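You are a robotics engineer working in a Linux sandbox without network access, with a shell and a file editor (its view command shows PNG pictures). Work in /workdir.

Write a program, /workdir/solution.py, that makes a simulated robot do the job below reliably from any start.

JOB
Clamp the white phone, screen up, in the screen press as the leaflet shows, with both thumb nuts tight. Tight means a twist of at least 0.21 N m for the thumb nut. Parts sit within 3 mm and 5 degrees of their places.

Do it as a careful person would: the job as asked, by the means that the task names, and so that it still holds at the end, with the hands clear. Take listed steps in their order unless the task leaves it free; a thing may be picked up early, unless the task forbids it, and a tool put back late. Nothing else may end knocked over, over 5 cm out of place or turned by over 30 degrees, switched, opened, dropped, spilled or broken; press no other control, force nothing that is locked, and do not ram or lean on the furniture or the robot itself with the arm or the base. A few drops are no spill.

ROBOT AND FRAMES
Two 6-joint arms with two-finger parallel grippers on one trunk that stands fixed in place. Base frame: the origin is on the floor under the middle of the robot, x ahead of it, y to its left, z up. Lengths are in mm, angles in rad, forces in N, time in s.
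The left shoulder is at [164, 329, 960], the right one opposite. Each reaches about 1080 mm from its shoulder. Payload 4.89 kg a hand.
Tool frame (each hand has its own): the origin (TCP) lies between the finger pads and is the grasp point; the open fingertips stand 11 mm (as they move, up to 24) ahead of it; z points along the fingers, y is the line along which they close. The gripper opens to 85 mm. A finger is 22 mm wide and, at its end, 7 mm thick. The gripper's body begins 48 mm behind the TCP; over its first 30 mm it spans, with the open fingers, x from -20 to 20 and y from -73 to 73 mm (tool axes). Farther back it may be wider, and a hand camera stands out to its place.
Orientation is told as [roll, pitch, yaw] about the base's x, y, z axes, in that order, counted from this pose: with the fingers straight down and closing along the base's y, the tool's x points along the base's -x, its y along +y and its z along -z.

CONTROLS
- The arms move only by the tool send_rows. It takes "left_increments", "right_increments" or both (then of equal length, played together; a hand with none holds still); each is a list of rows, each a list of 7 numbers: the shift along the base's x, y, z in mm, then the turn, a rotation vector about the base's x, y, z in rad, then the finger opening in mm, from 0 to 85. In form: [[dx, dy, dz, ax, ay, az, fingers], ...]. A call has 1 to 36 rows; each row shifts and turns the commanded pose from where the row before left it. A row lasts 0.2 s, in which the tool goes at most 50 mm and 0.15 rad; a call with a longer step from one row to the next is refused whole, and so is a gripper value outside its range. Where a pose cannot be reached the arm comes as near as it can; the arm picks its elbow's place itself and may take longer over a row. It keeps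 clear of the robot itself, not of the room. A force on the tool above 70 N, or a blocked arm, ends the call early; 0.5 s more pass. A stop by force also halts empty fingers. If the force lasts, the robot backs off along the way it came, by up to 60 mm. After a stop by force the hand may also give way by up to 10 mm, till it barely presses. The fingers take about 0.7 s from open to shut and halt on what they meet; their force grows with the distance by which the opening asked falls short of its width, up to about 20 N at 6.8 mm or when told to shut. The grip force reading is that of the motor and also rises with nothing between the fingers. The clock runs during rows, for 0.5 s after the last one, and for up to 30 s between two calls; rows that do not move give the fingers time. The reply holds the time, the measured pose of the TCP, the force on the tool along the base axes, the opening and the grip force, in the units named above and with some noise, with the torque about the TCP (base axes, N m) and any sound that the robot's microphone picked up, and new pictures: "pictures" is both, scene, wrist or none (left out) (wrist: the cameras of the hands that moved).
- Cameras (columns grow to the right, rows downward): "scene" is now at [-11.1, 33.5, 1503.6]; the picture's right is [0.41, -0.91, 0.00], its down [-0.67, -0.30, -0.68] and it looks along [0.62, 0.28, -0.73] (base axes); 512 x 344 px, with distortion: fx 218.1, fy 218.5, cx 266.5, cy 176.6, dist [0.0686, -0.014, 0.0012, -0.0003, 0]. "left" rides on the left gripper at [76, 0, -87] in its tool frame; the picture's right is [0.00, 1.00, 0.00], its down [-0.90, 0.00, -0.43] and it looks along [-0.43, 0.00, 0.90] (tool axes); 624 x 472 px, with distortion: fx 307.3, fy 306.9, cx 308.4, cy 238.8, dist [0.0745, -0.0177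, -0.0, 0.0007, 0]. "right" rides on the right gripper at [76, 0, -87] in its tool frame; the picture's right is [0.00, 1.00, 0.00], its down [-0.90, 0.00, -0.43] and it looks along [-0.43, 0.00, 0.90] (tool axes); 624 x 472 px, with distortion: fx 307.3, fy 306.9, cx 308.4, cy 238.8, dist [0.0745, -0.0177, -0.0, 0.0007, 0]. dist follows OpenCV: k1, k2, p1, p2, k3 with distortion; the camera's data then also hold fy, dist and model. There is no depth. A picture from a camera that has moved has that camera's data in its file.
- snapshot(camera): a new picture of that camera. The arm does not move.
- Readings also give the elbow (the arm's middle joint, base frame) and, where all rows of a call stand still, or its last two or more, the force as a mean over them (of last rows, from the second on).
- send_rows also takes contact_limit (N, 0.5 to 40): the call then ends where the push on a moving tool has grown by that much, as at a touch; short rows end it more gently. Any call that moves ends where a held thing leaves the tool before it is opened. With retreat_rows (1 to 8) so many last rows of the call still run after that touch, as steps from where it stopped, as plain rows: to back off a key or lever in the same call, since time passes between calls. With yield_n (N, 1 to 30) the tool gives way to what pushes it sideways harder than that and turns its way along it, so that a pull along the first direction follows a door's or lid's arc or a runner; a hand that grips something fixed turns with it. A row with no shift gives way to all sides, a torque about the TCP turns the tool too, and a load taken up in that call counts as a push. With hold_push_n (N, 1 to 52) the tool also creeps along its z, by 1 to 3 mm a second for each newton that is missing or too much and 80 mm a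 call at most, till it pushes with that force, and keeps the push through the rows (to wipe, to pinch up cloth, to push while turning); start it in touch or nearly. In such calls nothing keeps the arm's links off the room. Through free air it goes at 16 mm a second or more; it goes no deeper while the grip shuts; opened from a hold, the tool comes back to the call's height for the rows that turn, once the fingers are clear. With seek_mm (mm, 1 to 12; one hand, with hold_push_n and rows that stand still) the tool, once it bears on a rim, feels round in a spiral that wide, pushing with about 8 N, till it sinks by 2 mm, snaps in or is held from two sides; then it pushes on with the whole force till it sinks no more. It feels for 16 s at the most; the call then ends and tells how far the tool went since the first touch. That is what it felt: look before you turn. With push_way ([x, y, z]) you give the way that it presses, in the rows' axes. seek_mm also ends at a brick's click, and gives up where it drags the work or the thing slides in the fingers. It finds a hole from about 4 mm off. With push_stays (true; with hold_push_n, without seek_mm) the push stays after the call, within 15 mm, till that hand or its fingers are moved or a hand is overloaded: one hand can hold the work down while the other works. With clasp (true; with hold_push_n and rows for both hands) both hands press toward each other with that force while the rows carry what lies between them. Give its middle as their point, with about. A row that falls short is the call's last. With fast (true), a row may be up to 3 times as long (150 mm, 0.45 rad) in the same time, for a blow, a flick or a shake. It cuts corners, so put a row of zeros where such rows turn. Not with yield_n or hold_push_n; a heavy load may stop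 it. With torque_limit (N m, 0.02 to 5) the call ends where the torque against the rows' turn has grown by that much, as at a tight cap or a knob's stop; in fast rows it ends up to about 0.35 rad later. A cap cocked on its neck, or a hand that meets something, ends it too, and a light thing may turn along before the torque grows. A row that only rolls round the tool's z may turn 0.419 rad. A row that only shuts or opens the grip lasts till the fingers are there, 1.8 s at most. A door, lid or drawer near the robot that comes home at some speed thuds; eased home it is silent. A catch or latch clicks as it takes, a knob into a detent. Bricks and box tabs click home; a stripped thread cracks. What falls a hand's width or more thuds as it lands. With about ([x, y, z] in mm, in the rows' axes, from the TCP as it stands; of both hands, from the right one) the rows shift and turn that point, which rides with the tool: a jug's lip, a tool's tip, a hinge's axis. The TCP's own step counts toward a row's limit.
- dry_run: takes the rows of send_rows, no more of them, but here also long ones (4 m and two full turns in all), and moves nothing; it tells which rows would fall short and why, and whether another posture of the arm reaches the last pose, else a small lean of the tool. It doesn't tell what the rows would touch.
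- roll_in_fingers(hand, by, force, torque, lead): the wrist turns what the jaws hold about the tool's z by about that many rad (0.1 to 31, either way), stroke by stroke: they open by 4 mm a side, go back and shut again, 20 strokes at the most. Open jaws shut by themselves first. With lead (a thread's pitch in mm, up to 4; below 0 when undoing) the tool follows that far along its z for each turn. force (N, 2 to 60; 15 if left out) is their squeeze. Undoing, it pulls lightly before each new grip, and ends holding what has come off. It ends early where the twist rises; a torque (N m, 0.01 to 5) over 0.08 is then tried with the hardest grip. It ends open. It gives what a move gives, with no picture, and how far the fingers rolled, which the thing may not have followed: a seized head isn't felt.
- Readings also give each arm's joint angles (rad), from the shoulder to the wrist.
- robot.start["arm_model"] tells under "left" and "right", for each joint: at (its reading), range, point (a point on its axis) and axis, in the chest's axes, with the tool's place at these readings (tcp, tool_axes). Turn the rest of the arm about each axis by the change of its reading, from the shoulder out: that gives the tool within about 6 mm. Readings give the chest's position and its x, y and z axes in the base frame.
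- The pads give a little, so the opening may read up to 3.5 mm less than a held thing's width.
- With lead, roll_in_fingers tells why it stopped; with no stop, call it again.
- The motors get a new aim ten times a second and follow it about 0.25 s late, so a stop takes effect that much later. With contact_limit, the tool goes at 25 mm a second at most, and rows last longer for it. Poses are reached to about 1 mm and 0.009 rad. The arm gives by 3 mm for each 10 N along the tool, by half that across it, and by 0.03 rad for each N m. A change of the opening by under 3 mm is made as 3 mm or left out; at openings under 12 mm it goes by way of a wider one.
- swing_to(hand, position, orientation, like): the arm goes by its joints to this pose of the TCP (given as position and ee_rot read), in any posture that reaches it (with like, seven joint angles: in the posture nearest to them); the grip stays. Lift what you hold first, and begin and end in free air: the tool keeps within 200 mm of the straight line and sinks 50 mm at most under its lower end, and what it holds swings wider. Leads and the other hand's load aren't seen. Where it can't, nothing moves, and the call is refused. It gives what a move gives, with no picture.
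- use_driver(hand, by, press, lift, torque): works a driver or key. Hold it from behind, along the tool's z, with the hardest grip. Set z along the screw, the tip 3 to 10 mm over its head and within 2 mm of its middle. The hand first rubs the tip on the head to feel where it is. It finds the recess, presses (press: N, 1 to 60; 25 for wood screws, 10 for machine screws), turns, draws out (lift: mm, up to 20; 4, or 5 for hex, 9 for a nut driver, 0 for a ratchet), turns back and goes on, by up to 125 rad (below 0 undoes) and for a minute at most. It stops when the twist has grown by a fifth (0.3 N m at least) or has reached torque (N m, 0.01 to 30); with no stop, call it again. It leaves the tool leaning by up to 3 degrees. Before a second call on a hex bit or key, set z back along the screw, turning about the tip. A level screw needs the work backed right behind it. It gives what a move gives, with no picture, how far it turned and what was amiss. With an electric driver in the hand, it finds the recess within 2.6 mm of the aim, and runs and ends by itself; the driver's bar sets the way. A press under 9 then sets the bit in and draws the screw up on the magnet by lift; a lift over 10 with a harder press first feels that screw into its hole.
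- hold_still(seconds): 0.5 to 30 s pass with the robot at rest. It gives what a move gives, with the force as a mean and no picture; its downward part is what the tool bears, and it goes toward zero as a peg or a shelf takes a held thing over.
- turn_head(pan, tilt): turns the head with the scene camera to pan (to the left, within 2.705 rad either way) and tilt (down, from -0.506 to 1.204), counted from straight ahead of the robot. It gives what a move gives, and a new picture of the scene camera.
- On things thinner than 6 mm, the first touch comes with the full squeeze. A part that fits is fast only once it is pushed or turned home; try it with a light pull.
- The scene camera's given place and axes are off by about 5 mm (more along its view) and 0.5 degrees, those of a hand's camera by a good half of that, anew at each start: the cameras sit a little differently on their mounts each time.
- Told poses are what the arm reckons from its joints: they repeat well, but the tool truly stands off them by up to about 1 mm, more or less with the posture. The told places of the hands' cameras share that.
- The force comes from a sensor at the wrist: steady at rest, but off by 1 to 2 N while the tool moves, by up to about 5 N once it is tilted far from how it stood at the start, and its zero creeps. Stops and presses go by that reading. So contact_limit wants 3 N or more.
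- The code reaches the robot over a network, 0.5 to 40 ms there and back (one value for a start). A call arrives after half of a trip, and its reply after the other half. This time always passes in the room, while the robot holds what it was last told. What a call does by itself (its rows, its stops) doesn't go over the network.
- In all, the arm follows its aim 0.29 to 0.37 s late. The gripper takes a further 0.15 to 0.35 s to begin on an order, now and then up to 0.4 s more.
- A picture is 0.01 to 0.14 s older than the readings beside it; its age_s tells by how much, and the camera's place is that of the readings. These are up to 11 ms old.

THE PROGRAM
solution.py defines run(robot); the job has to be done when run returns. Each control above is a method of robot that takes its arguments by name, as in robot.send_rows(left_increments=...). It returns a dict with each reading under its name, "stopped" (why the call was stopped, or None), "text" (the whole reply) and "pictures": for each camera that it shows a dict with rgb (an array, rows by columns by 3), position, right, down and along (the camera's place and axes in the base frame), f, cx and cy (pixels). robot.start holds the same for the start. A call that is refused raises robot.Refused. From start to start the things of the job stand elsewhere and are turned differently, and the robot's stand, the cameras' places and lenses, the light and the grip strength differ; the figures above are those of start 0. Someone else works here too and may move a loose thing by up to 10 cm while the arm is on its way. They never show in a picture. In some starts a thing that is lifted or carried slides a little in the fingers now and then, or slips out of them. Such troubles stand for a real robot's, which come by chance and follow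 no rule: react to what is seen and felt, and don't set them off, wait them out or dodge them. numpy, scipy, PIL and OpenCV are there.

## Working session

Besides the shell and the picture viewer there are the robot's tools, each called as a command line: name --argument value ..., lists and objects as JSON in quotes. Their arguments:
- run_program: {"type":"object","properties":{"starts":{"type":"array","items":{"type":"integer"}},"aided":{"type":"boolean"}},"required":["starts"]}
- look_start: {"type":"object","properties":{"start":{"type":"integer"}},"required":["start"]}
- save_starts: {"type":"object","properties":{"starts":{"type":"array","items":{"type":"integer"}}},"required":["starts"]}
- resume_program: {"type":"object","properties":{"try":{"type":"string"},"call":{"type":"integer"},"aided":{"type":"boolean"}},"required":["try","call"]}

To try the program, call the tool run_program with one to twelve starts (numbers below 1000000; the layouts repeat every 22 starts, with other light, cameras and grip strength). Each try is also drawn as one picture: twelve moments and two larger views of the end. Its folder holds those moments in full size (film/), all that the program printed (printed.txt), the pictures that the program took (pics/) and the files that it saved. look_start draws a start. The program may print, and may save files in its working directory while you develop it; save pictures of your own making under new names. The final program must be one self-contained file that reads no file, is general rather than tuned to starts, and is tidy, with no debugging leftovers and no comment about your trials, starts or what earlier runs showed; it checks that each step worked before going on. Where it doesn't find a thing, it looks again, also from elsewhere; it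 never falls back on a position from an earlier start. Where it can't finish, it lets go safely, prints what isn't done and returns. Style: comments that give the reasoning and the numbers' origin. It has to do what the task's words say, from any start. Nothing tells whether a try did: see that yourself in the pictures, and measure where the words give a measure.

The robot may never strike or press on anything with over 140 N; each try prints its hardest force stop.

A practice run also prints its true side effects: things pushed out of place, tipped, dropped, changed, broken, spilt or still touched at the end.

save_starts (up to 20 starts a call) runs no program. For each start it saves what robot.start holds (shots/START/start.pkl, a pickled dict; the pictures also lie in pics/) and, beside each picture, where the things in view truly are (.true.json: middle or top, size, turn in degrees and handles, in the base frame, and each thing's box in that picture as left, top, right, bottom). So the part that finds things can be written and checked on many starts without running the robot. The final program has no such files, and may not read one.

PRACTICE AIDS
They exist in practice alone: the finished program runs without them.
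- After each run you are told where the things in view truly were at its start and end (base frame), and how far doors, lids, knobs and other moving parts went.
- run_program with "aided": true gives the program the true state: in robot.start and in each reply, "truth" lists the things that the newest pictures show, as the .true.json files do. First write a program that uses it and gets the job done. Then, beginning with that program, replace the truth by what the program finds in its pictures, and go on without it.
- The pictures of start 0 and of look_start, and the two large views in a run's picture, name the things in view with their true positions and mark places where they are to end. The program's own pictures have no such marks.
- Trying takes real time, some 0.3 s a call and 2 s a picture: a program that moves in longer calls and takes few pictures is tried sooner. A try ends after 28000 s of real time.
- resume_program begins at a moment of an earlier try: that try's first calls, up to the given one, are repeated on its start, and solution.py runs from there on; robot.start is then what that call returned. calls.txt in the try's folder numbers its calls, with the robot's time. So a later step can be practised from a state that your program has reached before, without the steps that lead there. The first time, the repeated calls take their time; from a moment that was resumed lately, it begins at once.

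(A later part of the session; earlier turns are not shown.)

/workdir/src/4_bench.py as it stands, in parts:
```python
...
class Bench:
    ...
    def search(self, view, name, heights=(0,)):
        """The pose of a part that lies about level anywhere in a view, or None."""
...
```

run_program --starts '[26,147,176,30,31,32,33,34,35,36,38,40]' --aided true

```text
start 26: the program ran to its end; ended at 1039 s after 461 calls; force stops 0; side effects: none; picture: runs/029_start26/film.png
truly, at the start (base frame, mm): green pad middle [877.0, -30.0, 744.0], turned -87.0 degrees; white phone middle [725.0, -156.0, 745.0], turned -83.0 degrees; red pad middle [871.0, -452.0, 744.0], turned 133.0 degrees; pressure plate middle [732.0, -421.0, 748.0], turned 108.0 degrees; bridge bar middle [644.0, -87.0, 745.0], turned -98.0 degrees; thumb nut middle [966.0, -184.0, 747.0], turned 62.0 degrees; thumb nut middle [980.0, -133.0, 747.0], turned 98.0 degrees; cleaning tray middle [800.0, 185.0, 754.0], turned -90.0 degrees
truly, at the end (base frame, mm): green pad middle [868.0, -215.0, 756.0], turned -90.0 degrees; white phone middle [868.0, -215.0, 765.0], turned -90.0 degrees; red pad middle [868.0, -215.0, 773.0], turned 90.0 degrees; pressure plate middle [868.0, -215.0, 785.0], turned 90.0 degrees; bridge bar middle [869.0, -215.0, 798.0], turned -90.0 degrees; thumb nut middle [868.0, -305.0, 810.0], turned 28.0 degrees; thumb nut middle [868.0, -125.0, 811.0], turned -165.0 degrees; microfibre cloth middle [823.0, 495.0, 742.0], its own corners [[644.0, 627.0, 741.0], [687.0, 318.0, 741.0], [1002.0, 366.0, 741.0], [957.0, 667.0, 741.0]], 99% lying open; swab tube middle [718.0, 730.0, 779.0], turned -90.0 degrees
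The phone is clamped; the thumb nuts bore twists of 0.42 and 0.44 N m.

start 147: the program ran to its end; ended at 1538 s after 703 calls; force stops 0; side effects: none; picture: runs/029_start147/film.png
truly, at the start (base frame, mm): green pad middle [583.0, 611.0, 744.0], turned 42.0 degrees; white phone middle [558.0, 474.0, 745.0], turned 136.0 degrees; red pad middle [817.0, 269.0, 744.0], turned -51.0 degrees; pressure plate middle [670.0, 356.0, 748.0], turned -49.0 degrees; bridge bar middle [634.0, 286.0, 745.0], turned 135.0 degrees; thumb nut middle [436.0, 466.0, 747.0], turned 169.0 degrees; thumb nut middle [769.0, 572.0, 747.0], turned -90.0 degrees; cleaning tray middle [399.0, 732.0, 754.0], turned -45.0 degrees
truly, at the end (base frame, mm): green pad middle [731.0, 497.0, 756.0], turned -45.0 degrees; white phone middle [731.0, 497.0, 765.0], turned 135.0 degrees; red pad middle [730.0, 497.0, 773.0], turned -45.0 degrees; pressure plate middle [731.0, 497.0, 785.0], turned -45.0 degrees; bridge bar middle [730.0, 497.0, 798.0], turned 135.0 degrees; thumb nut middle [794.0, 433.0, 811.0], turned -31.0 degrees; thumb nut middle [667.0, 561.0, 810.0], turned -129.0 degrees
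fitting the green pad: stopped in row 29 (left hand): the held thing left the tool; the commanded pose is now the measured one; trying again
fitting the green pad: stopped in row 5 (left hand): the held thing left the tool; the commanded pose is now the measured one; trying again
fitting the phone: the phone is not where it was; trying again
fitting the red pad: stopped in row 25 (left hand): the held thing left the tool; the commanded pose is now the measured one; trying again
The phone is clamped; the thumb nuts bore twists of 0.33 and 0.34 N m.

start 176: the program ran to its end; ended at 998 s after 382 calls; force stops 0; side effects: none; picture: runs/029_start176/film.png
truly, at the start (base frame, mm): green pad middle [687.0, 661.0, 744.0], turned -145.0 degrees; white phone middle [466.0, 522.0, 745.0], turned -93.0 degrees; red pad middle [879.0, 296.0, 744.0], turned 134.0 degrees; pressure plate middle [810.0, 207.0, 748.0], turned 121.0 degrees; bridge bar middle [625.0, 282.0, 745.0], turned 135.0 degrees; thumb nut middle [582.0, 571.0, 747.0], turned -17.0 degrees; thumb nut middle [593.0, 448.0, 747.0], turned 5.0 degrees; cleaning tray middle [399.0, 732.0, 754.0], turned -45.0 degrees
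truly, at the end (base frame, mm): green pad middle [731.0, 497.0, 756.0], turned 134.0 degrees; white phone middle [731.0, 498.0, 765.0], turned -45.0 degrees; red pad middle [730.0, 496.0, 773.0], turned 135.0 degrees; pressure plate middle [731.0, 497.0, 785.0], turned 135.0 degrees; bridge bar middle [731.0, 497.0, 798.0], turned 135.0 degrees; thumb nut middle [794.0, 433.0, 811.0], turned -17.0 degrees; thumb nut middle [667.0, 561.0, 811.0], turned 114.0 degrees
fitting the green pad: stopped in row 34 (left hand): the held thing left the tool; the commanded pose is now the measured one; trying again
fitting the pressure plate: stopped in row 7 (left hand): the held thing left the tool; the commanded pose is now the measured one; trying again
The phone is clamped; the thumb nuts bore twists of 0.45 and 0.43 N m.

start 30: the program ran to its end; ended at 1127 s after 567 calls; force stops 0; side effects: none; picture: runs/029_start30/film.png
truly, at the start (base frame, mm): green pad middle [934.0, -42.0, 744.0], turned -37.0 degrees; white phone middle [797.0, -28.0, 745.0], turned -84.0 degrees; red pad middle [825.0, -467.0, 744.0], turned 80.0 degrees; pressure plate middle [807.0, -245.0, 748.0], turned -67.0 degrees; bridge bar middle [714.0, -215.0, 745.0], turned -90.0 degrees; thumb nut middle [655.0, -283.0, 747.0], turned 105.0 degrees; thumb nut middle [732.0, -434.0, 747.0], turned 175.0 degrees
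truly, at the end (base frame, mm): green pad middle [919.0, -214.0, 756.0], turned -90.0 degrees; white phone middle [919.0, -215.0, 765.0], turned -90.0 degrees; red pad middle [918.0, -215.0, 773.0], turned 90.0 degrees; pressure plate middle [919.0, -215.0, 785.0], turned -90.0 degrees; bridge bar middle [918.0, -215.0, 798.0], turned -90.0 degrees; thumb nut middle [918.0, -305.0, 811.0], turned 122.0 degrees; thumb nut middle [918.0, -125.0, 811.0], turned -127.0 degrees
The phone is clamped; the thumb nuts bore twists of 0.41 and 0.39 N m.

start 31: the program ran to its end; ended at 1035 s after 438 calls; force stops 0; side effects: none; picture: runs/029_start31/film.png
truly, at the start (base frame, mm): green pad middle [850.0, -118.0, 744.0], turned -32.0 degrees; white phone middle [696.0, -116.0, 745.0], turned -128.0 degrees; red pad middle [899.0, -509.0, 744.0], turned -152.0 degrees; pressure plate middle [727.0, -439.0, 748.0], turned -87.0 degrees; bridge bar middle [639.0, -326.0, 745.0], turned -96.0 degrees; thumb nut middle [985.0, -360.0, 747.0], turned -126.0 degrees; thumb nut middle [988.0, -156.0, 747.0], turned 40.0 degrees; cleaning tray middle [800.0, 85.0, 754.0], turned -90.0 degrees
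truly, at the end (base frame, mm): green pad middle [868.0, -315.0, 756.0], turned -90.0 degrees; white phone middle [868.0, -315.0, 765.0], turned -90.0 degrees; red pad middle [868.0, -315.0, 773.0], turned -90.0 degrees; pressure plate middle [868.0, -316.0, 785.0], turned -90.0 degrees; bridge bar middle [868.0, -315.0, 798.0], turned -90.0 degrees; thumb nut middle [868.0, -225.0, 811.0], turned -97.0 degrees; thumb nut middle [868.0, -405.0, 811.0], turned -172.0 degrees; microfibre cloth middle [823.0, 395.0, 742.0], its own corners [[644.0, 527.0, 741.0], [687.0, 218.0, 741.0], [1002.0, 266.0, 741.0], [957.0, 567.0, 741.0]], 99% lying open; swab tube middle [718.0, 630.0, 779.0], turned -90.0 degrees
fitting the bridge bar: stopped in row 10 (right hand): the held thing left the tool; the commanded pose is now the measured one; trying again
fitting the second thumb nut: the second thumb nut does not go in; trying again
The phone is clamped; the thumb nuts bore twists of 0.53 and 0.47 N m.

start 32: the program ran to its end; ended at 921 s after 353 calls; force stops 0; side effects: none; picture: runs/029_start32/film.png
truly, at the start (base frame, mm): green pad middle [882.0, -21.0, 744.0], turned -29.0 degrees; white phone middle [753.0, -9.0, 745.0], turned -92.0 degrees; red pad middle [821.0, -446.0, 744.0], turned -87.0 degrees; pressure plate middle [715.0, -312.0, 748.0], turned -173.0 degrees; bridge bar middle [678.0, -140.0, 745.0], turned 90.0 degrees; thumb nut middle [752.0, -158.0, 747.0], turned 54.0 degrees; thumb nut middle [627.0, -176.0, 747.0], turned 81.0 degrees
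truly, at the end (base frame, mm): green pad middle [868.0, -215.0, 756.0], turned -90.0 degrees; white phone middle [869.0, -215.0, 765.0], turned -90.0 degrees; red pad middle [868.0, -215.0, 773.0], turned -90.0 degrees; pressure plate middle [869.0, -216.0, 785.0], turned -90.0 degrees; bridge bar middle [869.0, -215.0, 798.0], turned 90.0 degrees; thumb nut middle [868.0, -125.0, 811.0], turned -180.0 degrees; thumb nut middle [868.0, -305.0, 810.0], turned 9.0 degrees; leaflet middle [1033.0, -331.0, 873.0], turned -103.0 degrees; swab tube middle [718.0, 730.0, 779.0], turned -90.0 degrees; microfibre cloth middle [823.0, 495.0, 742.0], its own corners [[644.0, 627.0, 741.0], [687.0, 318.0, 741.0], [1002.0, 366.0, 741.0], [957.0, 667.0, 741.0]], 99% lying open
The phone is clamped; the thumb nuts bore twists of 0.46 and 0.42 N m.

start 33: the program ran to its end; ended at 1185 s after 508 calls; force stops 0; side effects: none; picture: runs/029_start33/film.png
truly, at the start (base frame, mm): green pad middle [1040.0, -41.0, 744.0], turned -167.0 degrees; white phone middle [779.0, -65.0, 745.0], turned -6.0 degrees; red pad middle [902.0, -476.0, 744.0], turned 65.0 degrees; pressure plate middle [761.0, -509.0, 748.0], turned -66.0 degrees; bridge bar middle [705.0, -223.0, 745.0], turned -104.0 degrees; thumb nut middle [800.0, -180.0, 747.0], turned 163.0 degrees; thumb nut middle [808.0, -318.0, 747.0], turned 104.0 degrees
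truly, at the end (base frame, mm): green pad middle [918.0, -264.0, 756.0], turned -90.0 degrees; white phone middle [918.0, -265.0, 765.0], turned -90.0 degrees; red pad middle [918.0, -265.0, 773.0], turned 90.0 degrees; pressure plate middle [918.0, -265.0, 785.0], turned -90.0 degrees; bridge bar middle [918.0, -265.0, 798.0], turned -90.0 degrees; thumb nut middle [918.0, -355.0, 810.0], turned -11.0 degrees; thumb nut middle [918.0, -175.0, 812.0], turned 19.0 degrees; swab tube middle [768.0, 680.0, 779.0], turned -90.0 degrees
fitting the phone: the phone is not where it was; trying again
fitting the pressure plate: the pressure plate is not where it was; trying again
The phone is clamped; the thumb nuts bore twists of 0.46 and 0.43 N m.

start 34: the program ran to its end; ended at 1101 s after 513 calls; force stops 0; side effects: none; picture: runs/029_start34/film.png
truly, at the start (base frame, mm): green pad middle [873.0, -2.0, 744.0], turned -151.0 degrees; white phone middle [745.0, -91.0, 745.0], turned -93.0 degrees; red pad middle [888.0, -399.0, 744.0], turned 131.0 degrees; pressure plate middle [677.0, -400.0, 748.0], turned -17.0 degrees; bridge bar middle [662.0, -66.0, 745.0], turned 97.0 degrees; thumb nut middle [932.0, -127.0, 747.0], turned -16.0 degrees; thumb nut middle [750.0, -199.0, 747.0], turned -97.0 degrees; cleaning tray middle [800.0, 185.0, 754.0], turned -90.0 degrees
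truly, at the end (base frame, mm): green pad middle [868.0, -216.0, 756.0], turned -90.0 degrees; white phone middle [868.0, -215.0, 765.0], turned -90.0 degrees; red pad middle [868.0, -216.0, 773.0], turned 90.0 degrees; pressure plate middle [867.0, -215.0, 785.0], turned -90.0 degrees; bridge bar middle [868.0, -215.0, 798.0], turned 90.0 degrees; thumb nut middle [868.0, -125.0, 811.0], turned -30.0 degrees; thumb nut middle [868.0, -305.0, 811.0], turned -84.0 degrees; microfibre cloth middle [823.0, 495.0, 742.0], its own corners [[644.0, 627.0, 741.0], [687.0, 318.0, 741.0], [1002.0, 366.0, 741.0], [957.0, 667.0, 741.0]], 99% lying open
The phone is clamped; the thumb nuts bore twists of 0.40 and 0.44 N m.

start 35: the program ran to its end; ended at 956 s after 339 calls; force stops 0; side effects: none; picture: runs/029_start35/film.png
truly, at the start (base frame, mm): green pad middle [836.0, -25.0, 744.0], turned 169.0 degrees; white phone middle [735.0, -171.0, 745.0], turned -99.0 degrees; red pad middle [954.0, -410.0, 744.0], turned 22.0 degrees; pressure plate middle [742.0, -342.0, 748.0], turned -82.0 degrees; bridge bar middle [666.0, -395.0, 745.0], turned 86.0 degrees; thumb nut middle [951.0, -237.0, 747.0], turned -16.0 degrees; thumb nut middle [970.0, -306.0, 747.0], turned 126.0 degrees
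truly, at the end (base frame, mm): green pad middle [869.0, -215.0, 756.0], turned 90.0 degrees; white phone middle [868.0, -215.0, 765.0], turned -90.0 degrees; red pad middle [868.0, -215.0, 773.0], turned 90.0 degrees; pressure plate middle [868.0, -216.0, 785.0], turned -90.0 degrees; bridge bar middle [868.0, -215.0, 798.0], turned 89.0 degrees; thumb nut middle [868.0, -125.0, 810.0], turned -133.0 degrees; thumb nut middle [868.0, -305.0, 811.0], turned -30.0 degrees; microfibre cloth middle [823.0, 495.0, 742.0], its own corners [[644.0, 627.0, 741.0], [687.0, 318.0, 741.0], [1002.0, 366.0, 741.0], [957.0, 667.0, 741.0]], 99% lying open; swab tube middle [718.0, 730.0, 779.0], turned -90.0 degrees
fitting the green pad: the green pad is not where it was; trying again
fitting the pressure plate: the pressure plate is not where it was; trying again
The phone is clamped; the thumb nuts bore twists of 0.42 and 0.46 N m.

start 36: the program ran to its end; ended at 1110 s after 551 calls; force stops 0; side effects: none; picture: runs/029_start36/film.png
truly, at the start (base frame, mm): green pad middle [774.0, -76.0, 744.0], turned -100.0 degrees; white phone middle [958.0, -231.0, 745.0], turned -102.0 degrees; red pad middle [915.0, -424.0, 744.0], turned -114.0 degrees; pressure plate middle [707.0, -444.0, 748.0], turned 139.0 degrees; bridge bar middle [650.0, -245.0, 745.0], turned -91.0 degrees; thumb nut middle [695.0, 17.0, 747.0], turned -149.0 degrees; thumb nut middle [825.0, -514.0, 747.0], turned -4.0 degrees; cleaning tray middle [800.0, 185.0, 754.0], turned -90.0 degrees
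truly, at the end (base frame, mm): green pad middle [868.0, -215.0, 756.0], turned -90.0 degrees; white phone middle [868.0, -215.0, 765.0], turned -90.0 degrees; red pad middle [868.0, -215.0, 773.0], turned -90.0 degrees; pressure plate middle [869.0, -215.0, 785.0], turned 90.0 degrees; bridge bar middle [869.0, -215.0, 798.0], turned -90.0 degrees; thumb nut middle [868.0, -305.0, 810.0], turned 123.0 degrees; thumb nut middle [868.0, -125.0, 811.0], turned 157.0 degrees; swab tube middle [718.0, 730.0, 779.0], turned -90.0 degrees; microfibre cloth middle [823.0, 495.0, 742.0], its own corners [[644.0, 627.0, 741.0], [687.0, 318.0, 741.0], [1002.0, 366.0, 741.0], [957.0, 667.0, 741.0]], 99% lying open; dust brush middle [708.0, 815.0, 781.0], turned -90.0 degrees; air blower middle [838.0, 735.0, 792.0], turned -90.0 degrees
The phone is clamped; the thumb nuts bore twists of 0.39 and 0.39 N m.

start 38: the program ran to its end; ended at 1028 s after 423 calls; force stops 0; side effects: none; picture: runs/029_start38/film.png
truly, at the start (base frame, mm): green pad middle [909.0, -83.0, 744.0], turned -126.0 degrees; white phone middle [762.0, -90.0, 745.0], turned 43.0 degrees; red pad middle [891.0, -470.0, 744.0], turned 114.0 degrees; pressure plate middle [729.0, -390.0, 748.0], turned -91.0 degrees; bridge bar middle [641.0, -430.0, 745.0], turned 106.0 degrees; thumb nut middle [793.0, -363.0, 747.0], turned 87.0 degrees; thumb nut middle [699.0, -235.0, 747.0], turned 46.0 degrees; cleaning tray middle [800.0, 135.0, 754.0], turned -90.0 degrees
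truly, at the end (base frame, mm): green pad middle [868.0, -265.0, 756.0], turned -90.0 degrees; white phone middle [869.0, -265.0, 765.0], turned 90.0 degrees; red pad middle [869.0, -266.0, 773.0], turned 90.0 degrees; pressure plate middle [868.0, -265.0, 785.0], turned -90.0 degrees; bridge bar middle [868.0, -266.0, 798.0], turned 90.0 degrees; thumb nut middle [868.0, -175.0, 811.0], turned 169.0 degrees; thumb nut middle [868.0, -355.0, 810.0], turned 20.0 degrees; microfibre cloth middle [823.0, 445.0, 742.0], its own corners [[644.0, 577.0, 741.0], [687.0, 268.0, 741.0], [1002.0, 316.0, 741.0], [957.0, 617.0, 741.0]], 99% lying open; swab tube middle [718.0, 680.0, 779.0], turned -90.0 degrees; dust brush middle [708.0, 765.0, 781.0], turned -90.0 degrees
fitting the phone: the phone is not where it was; trying again
The phone is clamped; the thumb nuts bore twists of 0.43 and 0.41 N m.

start 40: the program ran to its end; ended at 1014 s after 439 calls; force stops 0; side effects: none; picture: runs/029_start40/film.png
truly, at the start (base frame, mm): green pad middle [937.0, -43.0, 744.0], turned 137.0 degrees; white phone middle [762.0, -69.0, 745.0], turned -141.0 degrees; red pad middle [865.0, -454.0, 744.0], turned 82.0 degrees; pressure plate middle [725.0, -325.0, 748.0], turned -90.0 degrees; bridge bar middle [635.0, -229.0, 745.0], turned -92.0 degrees; thumb nut middle [694.0, -191.0, 747.0], turned 93.0 degrees; thumb nut middle [736.0, -444.0, 747.0], turned 15.0 degrees; cleaning tray middle [800.0, 185.0, 754.0], turned -90.0 degrees
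truly, at the end (base frame, mm): green pad middle [868.0, -215.0, 756.0], turned 90.0 degrees; white phone middle [868.0, -214.0, 765.0], turned -90.0 degrees; red pad middle [868.0, -215.0, 773.0], turned 90.0 degrees; pressure plate middle [868.0, -215.0, 785.0], turned -90.0 degrees; bridge bar middle [868.0, -215.0, 798.0], turned -90.0 degrees; thumb nut middle [868.0, -125.0, 811.0], turned 105.0 degrees; thumb nut middle [868.0, -305.0, 811.0], turned 52.0 degrees; microfibre cloth middle [823.0, 495.0, 742.0], its own corners [[644.0, 627.0, 741.0], [687.0, 318.0, 741.0], [1002.0, 366.0, 741.0], [957.0, 667.0, 741.0]], 99% lying open
The phone is clamped; the thumb nuts bore twists of 0.40 and 0.43 N m.
```

```bash
cd /workdir; for d in runs/029_*; do echo $d; grep ' Q' $d/log.txt | cut -c22-110 | sed 's/:.*//; s/\.0\([],]\)/\1/g' | tr '\n' '|'; echo; done; grep ' Q' runs/029_start147/log.txt; grep -o 'edges [-0-9. ]*' runs/029_start147/log.txt runs/029_start176/log.txt
```

```text
runs/029_start147
 second 0.30 steps 76 [-126, -19] -> [-126, -25] grip 21.6| first  0.28 steps 76 [-126, -25] -> [-128, -25] grip 21.4| second 0.33 steps 76 [-128, -25] -> [-128, -31] grip 22.1| first  0.34 steps 76 [-128, -31] -> [-129, -31] grip 21.6|
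runs/029_start176
 second 0.42 steps 14 [130, -9] -> [130, -16] grip 38.3| first  0.46 steps 14 [131, -16] -> [119, -16] grip 38.6| second 0.45 steps 15 [119, -16] -> [119, -17] grip 38.6| first  0.43 steps 16 [119, -17] -> [114, -17] grip 38.7|
runs/029_start26
 second 0.43 steps 39 [-137, 42] -> [-137, 28] grip 30.2| first  0.42 steps 76 [-137, 28] -> [-163, 29] grip 30.1| second 0.42 steps 17 [-163, 29] -> [-163, 28] grip 29.9| first  0.44 steps 23 [-163, 28] -> [-165, 28] grip 29.7|
runs/029_start30
 second 0.40 steps 76 [-103, 138] -> [-103, 124] grip 27.8| first  0.41 steps 76 [-103, 124] -> [-121, 124] grip 27.9| second 0.41 steps 76 [-121, 124] -> [-121, 122] grip 28.2| first  0.39 steps 76 [-121, 122] -> [-127, 122] grip 28.2|
runs/029_start31
 second 0.46 steps 26 [-92, -157] -> [-92, -170] grip 35.9| first  0.49 steps 9 [-92, -170] -> [-96, -170] grip 36.2| second 0.53 steps 5 [-96, -170] -> [-96, -172] grip 35.6| first  0.47 steps 11 [-96, -172] -> [-97, -172] grip 36.3|
runs/029_start32
 second 0.42 steps 26 [-166, 13] -> [-166, 10] grip 27.9| first  0.44 steps 27 [-166, 10] -> [-177, 10] grip 27.5| second 0.46 steps 5 [-177, 10] -> [-177, 9] grip 27.9| first  0.42 steps 7 [-177, 9] -> [-180, 9] grip 27.5|
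runs/029_start33
 second 0.44 steps 59 [43, -1] -> [50, -13] grip 31.0| first  0.43 steps 64 [50, -13] -> [22, -10] grip 30.9| second 0.46 steps 13 [22, -10] -> [22, -11] grip 30.7| first  0.43 steps 21 [22, -11] -> [19, -11] grip 31.0|
runs/029_start34
 second 0.36 steps 76 [-26, -46] -> [-22, -74] grip 32.8| first  0.42 steps 44 [-22, -74] -> [-28, -74] grip 33.3| second 0.40 steps 76 [-28, -74] -> [-28, -84] grip 32.7| first  0.44 steps 23 [-28, -84] -> [-30, -84] grip 32.7|
runs/029_start35
 second 0.45 steps 18 [-133, -10] -> [-133, -24] grip 43.0| first  0.52 steps 6 [-132, -23] -> [-132, -22] grip 42.6| second 0.42 steps 21 [-132, -22] -> [-132, -30] grip 42.7| first  0.46 steps 6 [-132, -30] -> [-133, -30] grip 42.8|
runs/029_start36
 second 0.41 steps 76 [-178, 137] -> [-178, 126] grip 22.8| first  0.44 steps 36 [-178, 126] -> [164, 126] grip 23.1| second 0.39 steps 76 [164, 126] -> [164, 123] grip 22.8| first  0.39 steps 76 [164, 123] -> [157, 123] grip 22.9|
runs/029_start38
 second 0.44 steps 22 [-141, 28] -> [-141, 14] grip 34.1| first  0.42 steps 20 [-141, 14] -> [-162, 14] grip 34.1| second 0.43 steps 5 [-162, 14] -> [-162, 13] grip 34.5| first  0.41 steps 76 [-162, 13] -> [169, 20] grip 33.4|
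runs/029_start40
 second 0.44 steps 22 [110, 65] -> [110, 60] grip 29.9| first  0.42 steps 21 [110, 60] -> [107, 60] grip 29.5| second 0.40 steps 76 [107, 60] -> [107, 52] grip 29.5| first  0.43 steps 23 [107, 52] -> [105, 52] grip 30.0|
1217.9 #446 draw_up Q second 0.30 steps 76 [-126.0, -19.0] -> [-126.0, -25.0] grip 21.6: 2 16 14 12 11 8 5 4 -1 -2 -4 -9 -9 16 27 30 32 29 28 23 24 23 21 18 17 13 14 12 9 6 4 2 1 -3 -4 -10 5 23 31 33 30 28 30 28 25 23 21 19 20 15 13 11 9 5 3 0 -2 -3 -8 -9 14 31 32 30 26 27 23 26 21 20 19 18 14 13 11 8
1320.3 #530 draw_up Q first  0.28 steps 76 [-126.0, -25.0] -> [-128.0, -25.0] grip 21.4: 11 32 32 27 26 24 25 18 20 18 17 12 11 10 2 3 2 -2 -3 -5 -13 -1 19 31 33 25 28 29 23 21 19 18 11 14 12 9 6 7 2 0 -2 -3 -11 -11 8 25 36 27 28 27 16 24 23 22 19 15 15 12 2 7 3 2 1 -2 -3 -10 -11 11 30 31 28 27 26 23 22 18
1424.7 #615 draw_up Q second 0.33 steps 76 [-128.0, -25.0] -> [-128.0, -31.0] grip 22.1: 1 23 20 19 18 13 12 12 5 7 3 -5 -1 -3 -8 -3 16 29 35 32 30 29 29 26 23 22 19 19 16 14 11 9 8 4 3 -4 -4 -10 -9 11 24 40 32 30 32 29 27 28 20 23 24 21 19 16 7 9 6 3 -3 1 -3 -8 6 19 39 34 34 30 30 28 27 23 21 21 19 15
1524.8 #697 draw_up Q first  0.34 steps 76 [-128.0, -31.0] -> [-129.0, -31.0] grip 21.6: -1 35 37 35 29 29 28 25 23 22 19 18 15 12 11 6 2 1 1 -2 -3 -10 -1 22 38 34 29 29 24 26 25 22 19 17 11 7 9 8 6 4 1 0 -5 -7 -8 6 27 36 33 30 28 26 27 24 23 18 16 13 14 9 8 -4 1 1 -1 -5 -13 -12 15 35 37 36 32 30 27 26
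runs/029_start147/log.txt:edges -334.0 378.0 -278.0
runs/029_start147/log.txt:edges -320.0 378.0 -278.0 
runs/029_start147/log.txt:edges -488.0 372.0 -270.0 
runs/029_start176/log.txt:edges -318.0 370.0 -270.0
runs/029_start176/log.txt:edges -324.0 370.0 -270.0 
runs/029_start176/log.txt:edges -484.2 368.0 -270.0 
```

```bash
cd /workdir; grep -n 'second thumb\|does not go' runs/029_start31/log.txt | head -3; awk '/locate second thumb nut/{f=1} f' runs/029_start31/log.txt | head -70 | cut -c1-220
```

```text
106: 556.1 #219 locate second thumb nut [ 988.09 -156.67  740.56] [  0.2  -0.1 -90. ] local [-158.41  120.      0.44] [ 0.2 -0.1 -0. ]
109: 566.8 #227 pick second thumb nut exact=False askew=False cost 5.5 w 29.1 stance [14.  2.  7.] grasp [ 3.57  0.04 26.49] [  0.1 -14.6 179.8] open 26.7 slack 23 side 334
113: 574.7 #231 mount ('second thumb nut',) done False
 556.1 #219 locate second thumb nut [ 988.09 -156.67  740.56] [  0.2  -0.1 -90. ] local [-158.41  120.      0.44] [ 0.2 -0.1 -0. ]
 564.3 #224     send_rows {'contact_limit': 8} [] [984.7, -158.1, 766.8]  F [0.0, -0.3, 0.3] T [0.07, 0.02, -0.02] 41.2
 566.8 #227 measure_held slid [ 0.01 -0.25 -0.07] [ 0.2 -0.2 -0. ] at [-158.17  120.07    6.72] [  0.2  -0.2 -75. ] m 0.98
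 566.8 #227 pick second thumb nut exact=False askew=False cost 5.5 w 29.1 stance [14.  2.  7.] grasp [ 3.57  0.04 26.49] [  0.1 -14.6 179.8] open 26.7 slack 23 side 334
 566.8 #227 most_level [ 0.   0.  -0.1] [0. 0. 0.]
 571.6 #229     send_rows {'contact_limit': 8} [] [910.4, -160.6, 766.8]  F [-1.2, -0.3, 3.6] T [0.03, -0.01, -0.03] 26.7
 574.7 #231 put_aside () done 
 574.7 #231 mount ('second thumb nut',) done False
 579.5 #234 locate second thumb nut [ 913.88 -159.57  740.98] [   0.1    0.6 -165. ] local [-155.54   45.79    0.86] [  0.1   0.6 -75. ]
 587.7 #239     send_rows {'contact_limit': 8} [] [914.0, -160.0, 767.3]  F [0.0, -0.5, -0.2] T [0.06, 0.01, 0.0] 41.6
 590.4 #242 measure_held slid [-0.24 -0.29 -0.02] [ 0.2 -0.  -0. ] at [-155.12   45.6     7.41] [  0.2  -0.1 -75. ] m 0.98
 590.4 #242 pick second thumb nut exact=True askew=False cost 0.0 w 29.1 stance [ 0. -0.  6.] grasp [-0.26 -0.05 26.65] [ -0.1  -0.1 179.7] open 26.7 slack 33 side 346
 600.1 #245 measure_held slid [ 2.16  0.21 -1.64] [-0.1 -1.8  0. ] at [91.59 -0.53 83.16] [ -0.5  -1.7 -14.9] m 0.97
 605.0 #249     send_rows {'contact_limit': 7} [] [868.6, -403.8, 845.1]  F [0.2, -0.6, -0.6] T [0.08, 0.03, 0.0] 26.7
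 605.0 #250 measure_held slid [ 1.96  0.09 -1.68] [-0.1 -1.9 -0. ] at [90.02  0.27 76.57] [  0.1  -0.  -15.4] m 0.95
 606.3 #251     send_rows {'contact_limit': 7} ['stopped in row 4 (right .. as asked'] [868.5, -403.7, 844.3]  F [0.6, -0.9, 0.4] T [0.13, 0.03, -0.01] 26.7
 606.3 #252 measure_held slid [ 1.86  0.36 -1.7 ] [-0.1 -1.9 -0. ] at [89.89  0.46 75.76] [  0.   -0.  -15.4] m 0.96
 607.6 #254 measure_held slid [ 1.81  0.12 -1.73] [-0.1 -1.9 -0. ] at [89.97  0.34 76.43] [  0.1  -0.  -15.4] m 0.96
 608.9 #255     send_rows {'contact_limit': 7} ['stopped in row 4 (right .. as asked'] [868.6, -403.7, 844.3]  F [0.0, -1.0, 0.7] T [0.14, -0.01, 0.01] 26.7
 608.9 #256 measure_held slid [ 1.91  0.31 -1.74] [-0.1 -1.9 -0. ] at [89.93  0.49 75.71] [  0.   -0.  -15.4] m 0.96
 610.2 #258 measure_held slid [ 1.57  0.12 -1.75] [-0.1 -1.8 -0. ] at [89.65  0.5  76.41] [  0.1   0.  -15.4] m 0.96
 612.6 #260     send_rows {'contact_limit': 7} ['stopped in row 4 (right .. as asked'] [869.2, -404.7, 844.2]  F [-0.1, -0.9, 0.5] T [0.15, -0.01, 0.0] 26.7
 612.6 #261 measure_held slid [ 2.06  0.25 -1.77] [-0.1 -1.8 -0. ] at [91.05  0.99 75.57] [  0.    0.  -15.4] m 0.96
 614.0 #263 measure_held slid [ 1.51  0.2  -1.77] [-0.1 -1.8 -0. ] at [90.7   1.09 76.29] [  0.1   0.  -15.4] m 0.95
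 618.5 #267     send_rows {'contact_limit': 7} ['stopped in row 4 (right .. as asked'] [868.7, -403.6, 844.3]  F [0.1, -0.7, 0.5] T [0.1, 0.01, -0.01] 26.7
 618.5 #268 measure_held slid [ 1.82  0.18 -1.8 ] [-0.1 -1.8 -0. ] at [89.7   0.49 75.65] [  0.    0.  -15.4] m 0.95
 619.8 #270 measure_held slid [ 1.8   0.37 -1.82] [-0.1 -1.8 -0. ] at [89.53  0.58 76.24] [  0.    0.1 -15.4] m 0.95
 626.3 #276     send_rows {'contact_limit': 7} ['stopped in row 4 (right .. as asked'] [868.7, -404.2, 844.2]  F [0.3, -0.8, 0.5] T [0.08, 0.02, 0.0] 26.7
 626.3 #277 measure_held slid [ 1.88 -0.09 -1.85] [-0.1 -1.8 -0. ] at [90.28  0.21 75.5 ] [  0.1   0.  -15.4] m 0.94
 627.6 #279 measure_held slid [ 1.84  0.25 -1.86] [-0.1 -1.8 -0. ] at [90.23  0.35 76.39] [  0.    0.1 -15.4] m 0.95
 632.1 #283     send_rows {'contact_limit': 7} ['stopped in row 4 (right .. as asked'] [867.1, -403.9, 844.2]  F [0.3, -0.5, 0.6] T [0.09, 0.02, 0.0] 26.7
 632.1 #284 measure_held slid [ 1.94 -0.03 -1.9 ] [-0.1 -1.8 -0. ] at [90.05 -1.34 75.45] [  0.1   0.  -15.4] m 0.96
 633.4 #285 !! set_in the second thumb nut does not go in
 636.1 #287 most_level [ 0.   0.  -0.1] [0. 0. 0.]
 641.5 #289     send_rows {'contact_limit': 8} ['stopped in row 5 (right .. as asked'] [865.9, -459.0, 771.1]  F [0.0, -0.8, 0.3] T [0.08, -0.02, -0.01] 26.7
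 644.2 #291 put_aside () done 
 644.2 #291 recover () done 
 650.6 #294 locate second thumb nut [ 864.96 -458.89  744.03] [  -0.2    0.1 -105.3] local [143.77  -3.23   3.87] [ -0.2   0.1 -15.4]
 660.1 #299     send_rows {'contact_limit': 8} [] [865.8, -458.8, 768.2]  F [0.1, -0.8, 0.1] T [0.12, 0.01, -0.01] 41.2
 662.9 #302 measure_held slid [-0.22 -0.49  0.07] [0.1 0.1 0. ] at [143.64  -2.12   6.89] [   0.1    0.1 -150.4] m 0.97
 662.9 #302 pick second thumb nut exact=True askew=False cost 0.0 w 29.1 stance [ -0.  -0. -48.] grasp [ 0.06 -0.11 27.63] [  -0.2    0.1 -179.8] open 26.7 slack 118 side 85
 669.9 #304 measure_held slid [-0.69  0.07  0.08] [-0.   0.1  0. ] at [90.62  0.76 85.  ] [ -0.2  -0.1 -16.2] m 0.91
 672.5 #306     send_rows {'contact_limit': 7} [] [868.3, -405.7, 844.3]  F [-0.4, -0.6, -0.8] T [0.08, -0.07, -0.02] 26.7
 672.5 #307 measure_held slid [-0.58  0.16  0.09] [-0.1  0.2  0. ] at [90.15  0.4  76.61] [ -0.3  -0.1 -15.7] m 0.94
 675.2 #309     send_rows {'contact_limit': 7} ['stopped in row 4 (right .. as asked'] [867.7, -405.7, 838.9]  F [-0.5, -0.8, 0.1] T [0.12, -0.02, 0.0] 26.7
 682.8 #312 set_in ('second thumb nut',) done 
 682.8 #312 mount ('second thumb nut',) done False
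 689.8 #315 locate second thumb nut [ 868.17 -404.91  810.43] [  0.  -0. -90.] local [89.79 -0.02 70.28] [ 0. -0. -0.]
 701.2 #320     send_rows {'contact_limit': 8} [] [868.5, -405.0, 838.0]  F [-0.3, -0.9, -0.3] T [0.13, -0.04, 0.0] 42.2
 772.7 #322     roll_in_fingers {'lead': 1.25, 'by': 31.0} ['fingers rolled: 19.722', 'strokes: 7'] [867.3, -405.7, 833.3] [0.003, 0.0, -2.707] F [-0.2, -0.3, -0.3] T [0.04, -0.03, -0.01] 41.2
 774.2 #323 run_down ('second thumb nut',) done 
 774.2 #323 mount ('second thumb nut',) done False
 784.9 #327 locate second thumb nut [ 868.17 -405.1   806.52] [  0.  -0. -90.] local [89.98 -0.01 66.37] [ 0. -0. -0.]
 797.0 #332     send_rows {'contact_limit': 8} [] [868.9, -404.8, 834.0]  F [-0.2, -0.7, -0.1] T [0.09, -0.04, 0.0] 41.9
 856.0 #336     roll_in_fingers {'lead': 1.25, 'by': 15.443516714762632} ['fingers rolled: 15.446', 'strokes: 6'] [867.9, -405.3, 831.7] [0.002, -0.014, -1.567] F [-0.4, -0.3, -0.3] T [0.02, -0.04, 0.0] 41.2
 857.5 #337 run_down ('second thumb nut',) done 
 857.5 #337 mount ('second thumb nut',) done False
 865.3 #340 locate second thumb nut [ 868.14 -405.1   803.61] [  0.  -0. -90.] local [89.99 -0.04 63.46] [ 0. -0. -0.]
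 865.3 #340 mount ('second thumb nut',) done True
 876.7 #345     send_rows {'contact_limit': 8} [] [867.5, -405.3, 830.7]  F [-0.2, -0.9, -0.2] T [0.09, -0.02, 0.0] 42.2
 894.8 #347     roll_in_fingers {'lead': 1.25, 'by': 2.6, 'torque': 0.27} ['fingers rolled: 0.96', 'strokes: 2', 'stopped: the twist at the wrist rose to the torque asked for'] [868.1, -405.2, 830.8] [0.0, -0.001, 0.805]
 903.9 #352     send_rows {'contact_limit': 8} [] [868.6, -225.4, 830.3]  F [-0.4, -0.3, 0.1] T [0.03, -0.03, -0.01] 43.2
 917.1 #353     roll_in_fingers {'lead': 1.25, 'by': 2.6, 'torque': 0.27} ['fingers rolled: 0.0', 'strokes: 2', 'stopped: the twist at the wrist rose to the torque asked for'] [868.1, -225.2, 830.4] [-0.002, -0.001, 1.16
 927.3 #359     send_rows {'contact_limit': 8} [] [868.3, -404.8, 830.1]  F [-0.3, -0.5, -0.2] T [0.05, -0.03, -0.01] 41.9
 960.3 #387 draw_up Q second 0.46 steps 26 [-92.0, -157.0] -> [-92.0, -170.0] grip 35.9: -1 30 29 25 22 27 22 12 16 11 9 3 0 -12 -11 18 45 34 25 28 31 32 41 35 51 54
 967.1 #390     send_rows {'contact_limit': 8} [] [868.4, -225.1, 831.0]  F [-0.1, -0.4, 0.1] T [0.04, -0.01, -0.01] 42.9
 980.9 #402 draw_up Q first  0.49 steps 9 [-92.0, -170.0] -> [-96.0, -170.0] grip 36.2: -5 2 -12 -10 12 34 52 61 46
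 989.9 #407     send_rows {'contact_limit': 8} [] [867.6, -405.4, 830.5]  F [-0.3, 0.0, -0.1] T [-0.02, -0.04, -0.01] 41.9
 999.4 #415 draw_up Q second 0.53 steps 5 [-96.0, -170.0] -> [-96.0, -172.0] grip 35.6: 16 57 54 51 49
1007.3 #419     send_rows {'contact_limit': 8} [] [868.6, -225.0, 830.9]  F [-0.5, 0.0, 0.0] T [-0.01, -0.06, 0.01] 41.9
```

```bash
cd /workdir; cat > dev/t27.py <<'E'
import pickle,sys,re,numpy as np
run=sys.argv[1]; c,_=pickle.load(open(f'/workdir/runs/{run}/calls.pkl','rb'))
L=[l for l in open(f'/workdir/runs/{run}/log.txt') if 'draw_up Q' in l]
for k in sys.argv[2:]:
    l=L[int(k)]; e=int(re.search(r'#(\d+)',l)[1]); n=int(re.search(r'steps (\d+)',l)[1])
    print(run,k)
    for _,_,o in c[e-n-3:e]:
        nuts=[int(t['yaw']) for t in sorted(o['truth'],key=lambda t:-t.get('centre',(0,0))[1]) if 'nut' in t['name']]
        print(f"{round(100*o['right_ft_torque'][2])}:{nuts[0]},{nuts[1]}",end='  ')
    print(); print([ (t['name'],t['centre'],t.get('tilt'),t.get('foot_top_z')) for t in o['truth'] if 'centre' in t])
E
python3 dev/t27.py 029_start38 3; python3 dev/t27.py 029_start33 0 1;  python3 dev/t27.py 029_start34 0 2
```

```text
029_start38 3
2:-162,13  2:-162,13  42:-162,13  37:-163,13  31:-163,13  32:-163,13  19:-164,13  30:-164,13  22:-164,13  19:-165,13  21:-165,14  14:-165,14  9:-165,14  5:-165,14  9:-165,14  0:-165,14  1:-165,14  -17:-165,14  -1:-164,14  17:-165,14  28:-165,14  38:-166,14  29:-168,14  52:-169,14  40:-171,15  34:-173,15  47:-174,15  29:-175,15  49:-177,15  36:-178,15  35:-179,15  18:-180,15  31:179,15  27:179,16  29:178,16  36:178,16  37:177,16  32:177,16  34:177,16  13:177,16  12:176,16  21:176,16  15:176,17  14:176,17  12:176,17  4:176,17  -7:176,17  -9:176,17  -10:176,17  -14:177,17  -6:177,17  17:177,17  26:176,17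  36:176,18  37:174,18  31:173,18  37:173,18  30:172,18  29:171,19  24:171,19  32:170,19  29:170,19  30:169,19  26:169,19  30:169,19  26:169,19  17:169,19  21:169,19  15:169,19  11:169,19  11:169,20  5:169,20  -1:169,20  -9:169,20  -21:169,20  -15:169,20  -12:169,20  2:169,20  -2:169,20  
[('green pad', [868.0, -265.0, 756.0], 0, [752.0, 760.0]), ('white phone', [869.0, -265.0, 765.0], 0, [760.0, 769.0]), ('red pad', [869.0, -266.0, 773.0], 0, [769.0, 777.0]), ('pressure plate', [868.0, -265.0, 785.0], 0, [777.0, 793.0]), ('bridge bar', [868.0, -266.0, 798.0], 0, [793.0, 803.0]), ('thumb nut', [868.0, -175.0, 811.0], 0, [803.0, 818.0]), ('thumb nut', [868.0, -355.0, 810.0], 0, [803.0, 818.0]), ('leaflet', [1106.0, -362.0, 873.0], 0, [740.0, 1005.0]), ('cleaning tray', [800.0, 135.0, 754.0], 0, [740.0, 768.0]), ('microfibre cloth', [823.0, 445.0, 742.0], None, None), ('swab tube', [718.0, 680.0, 779.0], 0, [740.0, 818.0]), ('dust brush', [708.0, 765.0, 781.0], 0, [740.0, 823.0])]
029_start33 0
-1:43,-1  -12:43,-1  -2:43,-1  -8:43,-1  -1:43,-1  18:43,-1  31:44,-2  20:45,-3  38:45,-4  31:46,-5  37:47,-6  28:47,-7  30:47,-7  28:48,-8  29:48,-8  22:48,-8  25:48,-8  26:49,-9  22:49,-9  17:49,-9  17:49,-9  11:49,-9  13:49,-9  -1:49,-9  5:49,-9  2:49,-9  -4:49,-9  -14:49,-9  -9:49,-9  -14:49,-9  -12:49,-9  12:49,-9  28:49,-9  35:49,-9  39:49,-9  30:49,-10  34:49,-10  41:49,-10  36:49,-11  37:49,-11  30:50,-11  29:50,-11  28:50,-11  26:50,-11  23:50,-11  23:50,-11  17:50,-11  14:50,-11  10:50,-11  9:50,-11  5:50,-11  1:50,-11  -3:50,-11  -8:50,-11  -5:50,-11  19:50,-11  45:50,-11  38:50,-12  44:50,-12  44:50,-13  -1:50,-13  -4:50,-13  
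[('green pad', [918.0, -264.0, 756.0], 0, [752.0, 760.0]), ('white phone', [918.0, -265.0, 765.0], 0, [760.0, 769.0]), ('red pad', [918.0, -265.0, 773.0], 0, [769.0, 777.0]), ('pressure plate', [918.0, -265.0, 785.0], 0, [777.0, 793.0]), ('bridge bar', [918.0, -265.0, 798.0], 1, [792.0, 804.0]), ('thumb nut', [918.0, -355.0, 810.0], 0, [802.0, 818.0]), ('thumb nut', [918.0, -175.0, 812.0], 0, [804.0, 819.0]), ('leaflet', [1138.0, -358.0, 873.0], 0, [740.0, 1005.0]), ('swab tube', [768.0, 680.0, 779.0], 0, [740.0, 818.0])]
029_start33 1
0:50,-13  0:50,-13  23:50,-13  34:49,-12  25:47,-12  39:45,-12  30:44,-12  38:42,-12  35:40,-12  33:38,-12  38:36,-11  40:35,-11  41:34,-11  42:32,-11  37:32,-11  38:31,-11  34:30,-11  25:30,-11  25:29,-11  24:29,-11  28:28,-11  20:28,-11  14:28,-11  17:28,-11  5:28,-11  13:28,-11  -1:28,-11  -1:28,-11  -9:28,-11  2:28,-11  -4:28,-11  -8:28,-11  -13:28,-11  -24:28,-11  1:29,-11  19:28,-11  13:28,-11  37:27,-11  43:26,-11  45:26,-11  27:26,-11  34:25,-11  42:25,-11  27:25,-11  22:25,-11  33:24,-11  32:24,-11  26:24,-11  27:24,-11  23:24,-11  20:24,-11  18:24,-11  15:24,-11  15:24,-11  8:24,-11  2:24,-11  1:24,-11  -1:24,-11  -8:24,-11  7:24,-11  25:24,-11  35:23,-11  51:23,-10  44:22,-10  44:22,-10  -1:22,-10  -2:22,-10  
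[('green pad', [918.0, -264.0, 756.0], 0, [752.0, 760.0]), ('white phone', [918.0, -265.0, 765.0], 0, [760.0, 769.0]), ('red pad', [918.0, -265.0, 773.0], 0, [769.0, 777.0]), ('pressure plate', [918.0, -265.0, 785.0], 0, [777.0, 793.0]), ('bridge bar', [918.0, -265.0, 798.0], 0, [792.0, 804.0]), ('thumb nut', [918.0, -355.0, 810.0], 0, [802.0, 818.0]), ('thumb nut', [918.0, -175.0, 812.0], 0, [804.0, 819.0]), ('leaflet', [1138.0, -358.0, 873.0], 0, [740.0, 1005.0]), ('cleaning tray', [850.0, 135.0, 754.0], 0, [740.0, 768.0]), ('swab tube', [768.0, 680.0, 779.0], 0, [740.0, 818.0])]
029_start34 0
4:-26,-48  -3:-26,-46  -10:-25,-43  12:-25,-42  15:-25,-43  28:-25,-45  31:-24,-46  27:-24,-48  22:-24,-50  23:-24,-51  38:-24,-53  24:-24,-55  36:-24,-56  33:-24,-58  31:-24,-59  38:-24,-60  28:-23,-61  35:-23,-62  25:-23,-63  33:-23,-63  23:-23,-64  32:-23,-64  24:-23,-65  19:-23,-65  19:-23,-65  15:-23,-66  23:-23,-66  20:-23,-66  16:-23,-66  10:-23,-66  -5:-23,-66  -1:-23,-66  2:-23,-66  -3:-23,-66  -4:-23,-65  -25:-23,-64  1:-23,-64  25:-23,-64  36:-23,-65  18:-23,-66  39:-23,-67  41:-23,-68  40:-23,-68  41:-23,-69  34:-23,-69  35:-23,-70  34:-23,-70  28:-23,-70  27:-23,-71  21:-23,-71  29:-23,-71  22:-23,-71  19:-23,-71  16:-23,-71  10:-23,-71  8:-23,-71  8:-23,-71  -6:-23,-71  -2:-22,-71  -5:-22,-71  -15:-22,-70  -1:-22,-70  20:-22,-70  39:-22,-70  39:-22,-71  40:-22,-72  34:-22,-72  40:-22,-73  33:-22,-73  34:-22,-73  30:-22,-74  30:-22,-74  32:-22,-74  20:-22,-74  26:-22,-74  23:-22,-74  16:-22,-74  2:-22,-74  0:-22,-74  
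[('green pad', [868.0, -216.0, 756.0], 0, [752.0, 760.0]), ('white phone', [868.0, -215.0, 765.0], 0, [760.0, 769.0]), ('red pad', [868.0, -216.0, 773.0], 0, [769.0, 777.0]), ('pressure plate', [867.0, -215.0, 785.0], 0, [777.0, 793.0]), ('bridge bar', [868.0, -215.0, 798.0], 0, [793.0, 803.0]), ('thumb nut', [868.0, -125.0, 811.0], 0, [803.0, 818.0]), ('thumb nut', [868.0, -305.0, 811.0], 0, [803.0, 818.0]), ('leaflet', [1130.0, -257.0, 873.0], 0, [740.0, 1005.0]), ('microfibre cloth', [823.0, 495.0, 742.0], None, None)]
029_start34 2
2:-28,-74  16:-28,-74  33:-28,-74  33:-28,-75  33:-28,-75  27:-28,-75  28:-28,-75  19:-28,-75  21:-28,-75  22:-28,-75  10:-28,-75  10:-28,-75  3:-28,-75  6:-28,-75  2:-28,-75  -3:-28,-75  -12:-28,-75  -6:-28,-75  -14:-28,-75  3:-28,-75  30:-28,-75  34:-28,-75  50:-28,-76  34:-28,-77  31:-28,-77  40:-28,-77  37:-28,-78  27:-28,-78  27:-28,-78  34:-28,-79  24:-28,-79  24:-28,-79  25:-28,-79  17:-28,-79  18:-28,-79  13:-28,-79  4:-28,-79  4:-28,-79  4:-28,-79  1:-28,-79  -4:-28,-79  -14:-28,-79  -13:-28,-78  -2:-28,-78  30:-28,-78  37:-28,-79  48:-28,-79  46:-28,-80  34:-28,-80  36:-28,-80  42:-28,-81  34:-28,-81  29:-28,-81  25:-28,-81  26:-28,-81  28:-28,-81  25:-28,-81  19:-28,-81  16:-28,-81  13:-28,-81  4:-28,-81  4:-28,-81  4:-28,-81  -4:-28,-81  -9:-28,-81  -11:-28,-81  -14:-28,-81  13:-28,-81  33:-28,-81  37:-28,-81  39:-28,-82  43:-28,-82  48:-28,-83  39:-28,-83  30:-28,-83  37:-28,-83  32:-28,-84  1:-28,-84  0:-28,-84  
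[('green pad', [868.0, -216.0, 756.0], 0, [752.0, 760.0]), ('white phone', [868.0, -215.0, 765.0], 0, [760.0, 769.0]), ('red pad', [868.0, -216.0, 773.0], 0, [769.0, 777.0]), ('pressure plate', [867.0, -215.0, 785.0], 0, [777.0, 793.0]), ('bridge bar', [868.0, -215.0, 798.0], 0, [793.0, 803.0]), ('thumb nut', [868.0, -125.0, 811.0], 0, [803.0, 818.0]), ('thumb nut', [868.0, -305.0, 811.0], 0, [803.0, 818.0]), ('leaflet', [1130.0, -257.0, 873.0], 0, [740.0, 1005.0]), ('microfibre cloth', [823.0, 495.0, 742.0], None, None)]
```

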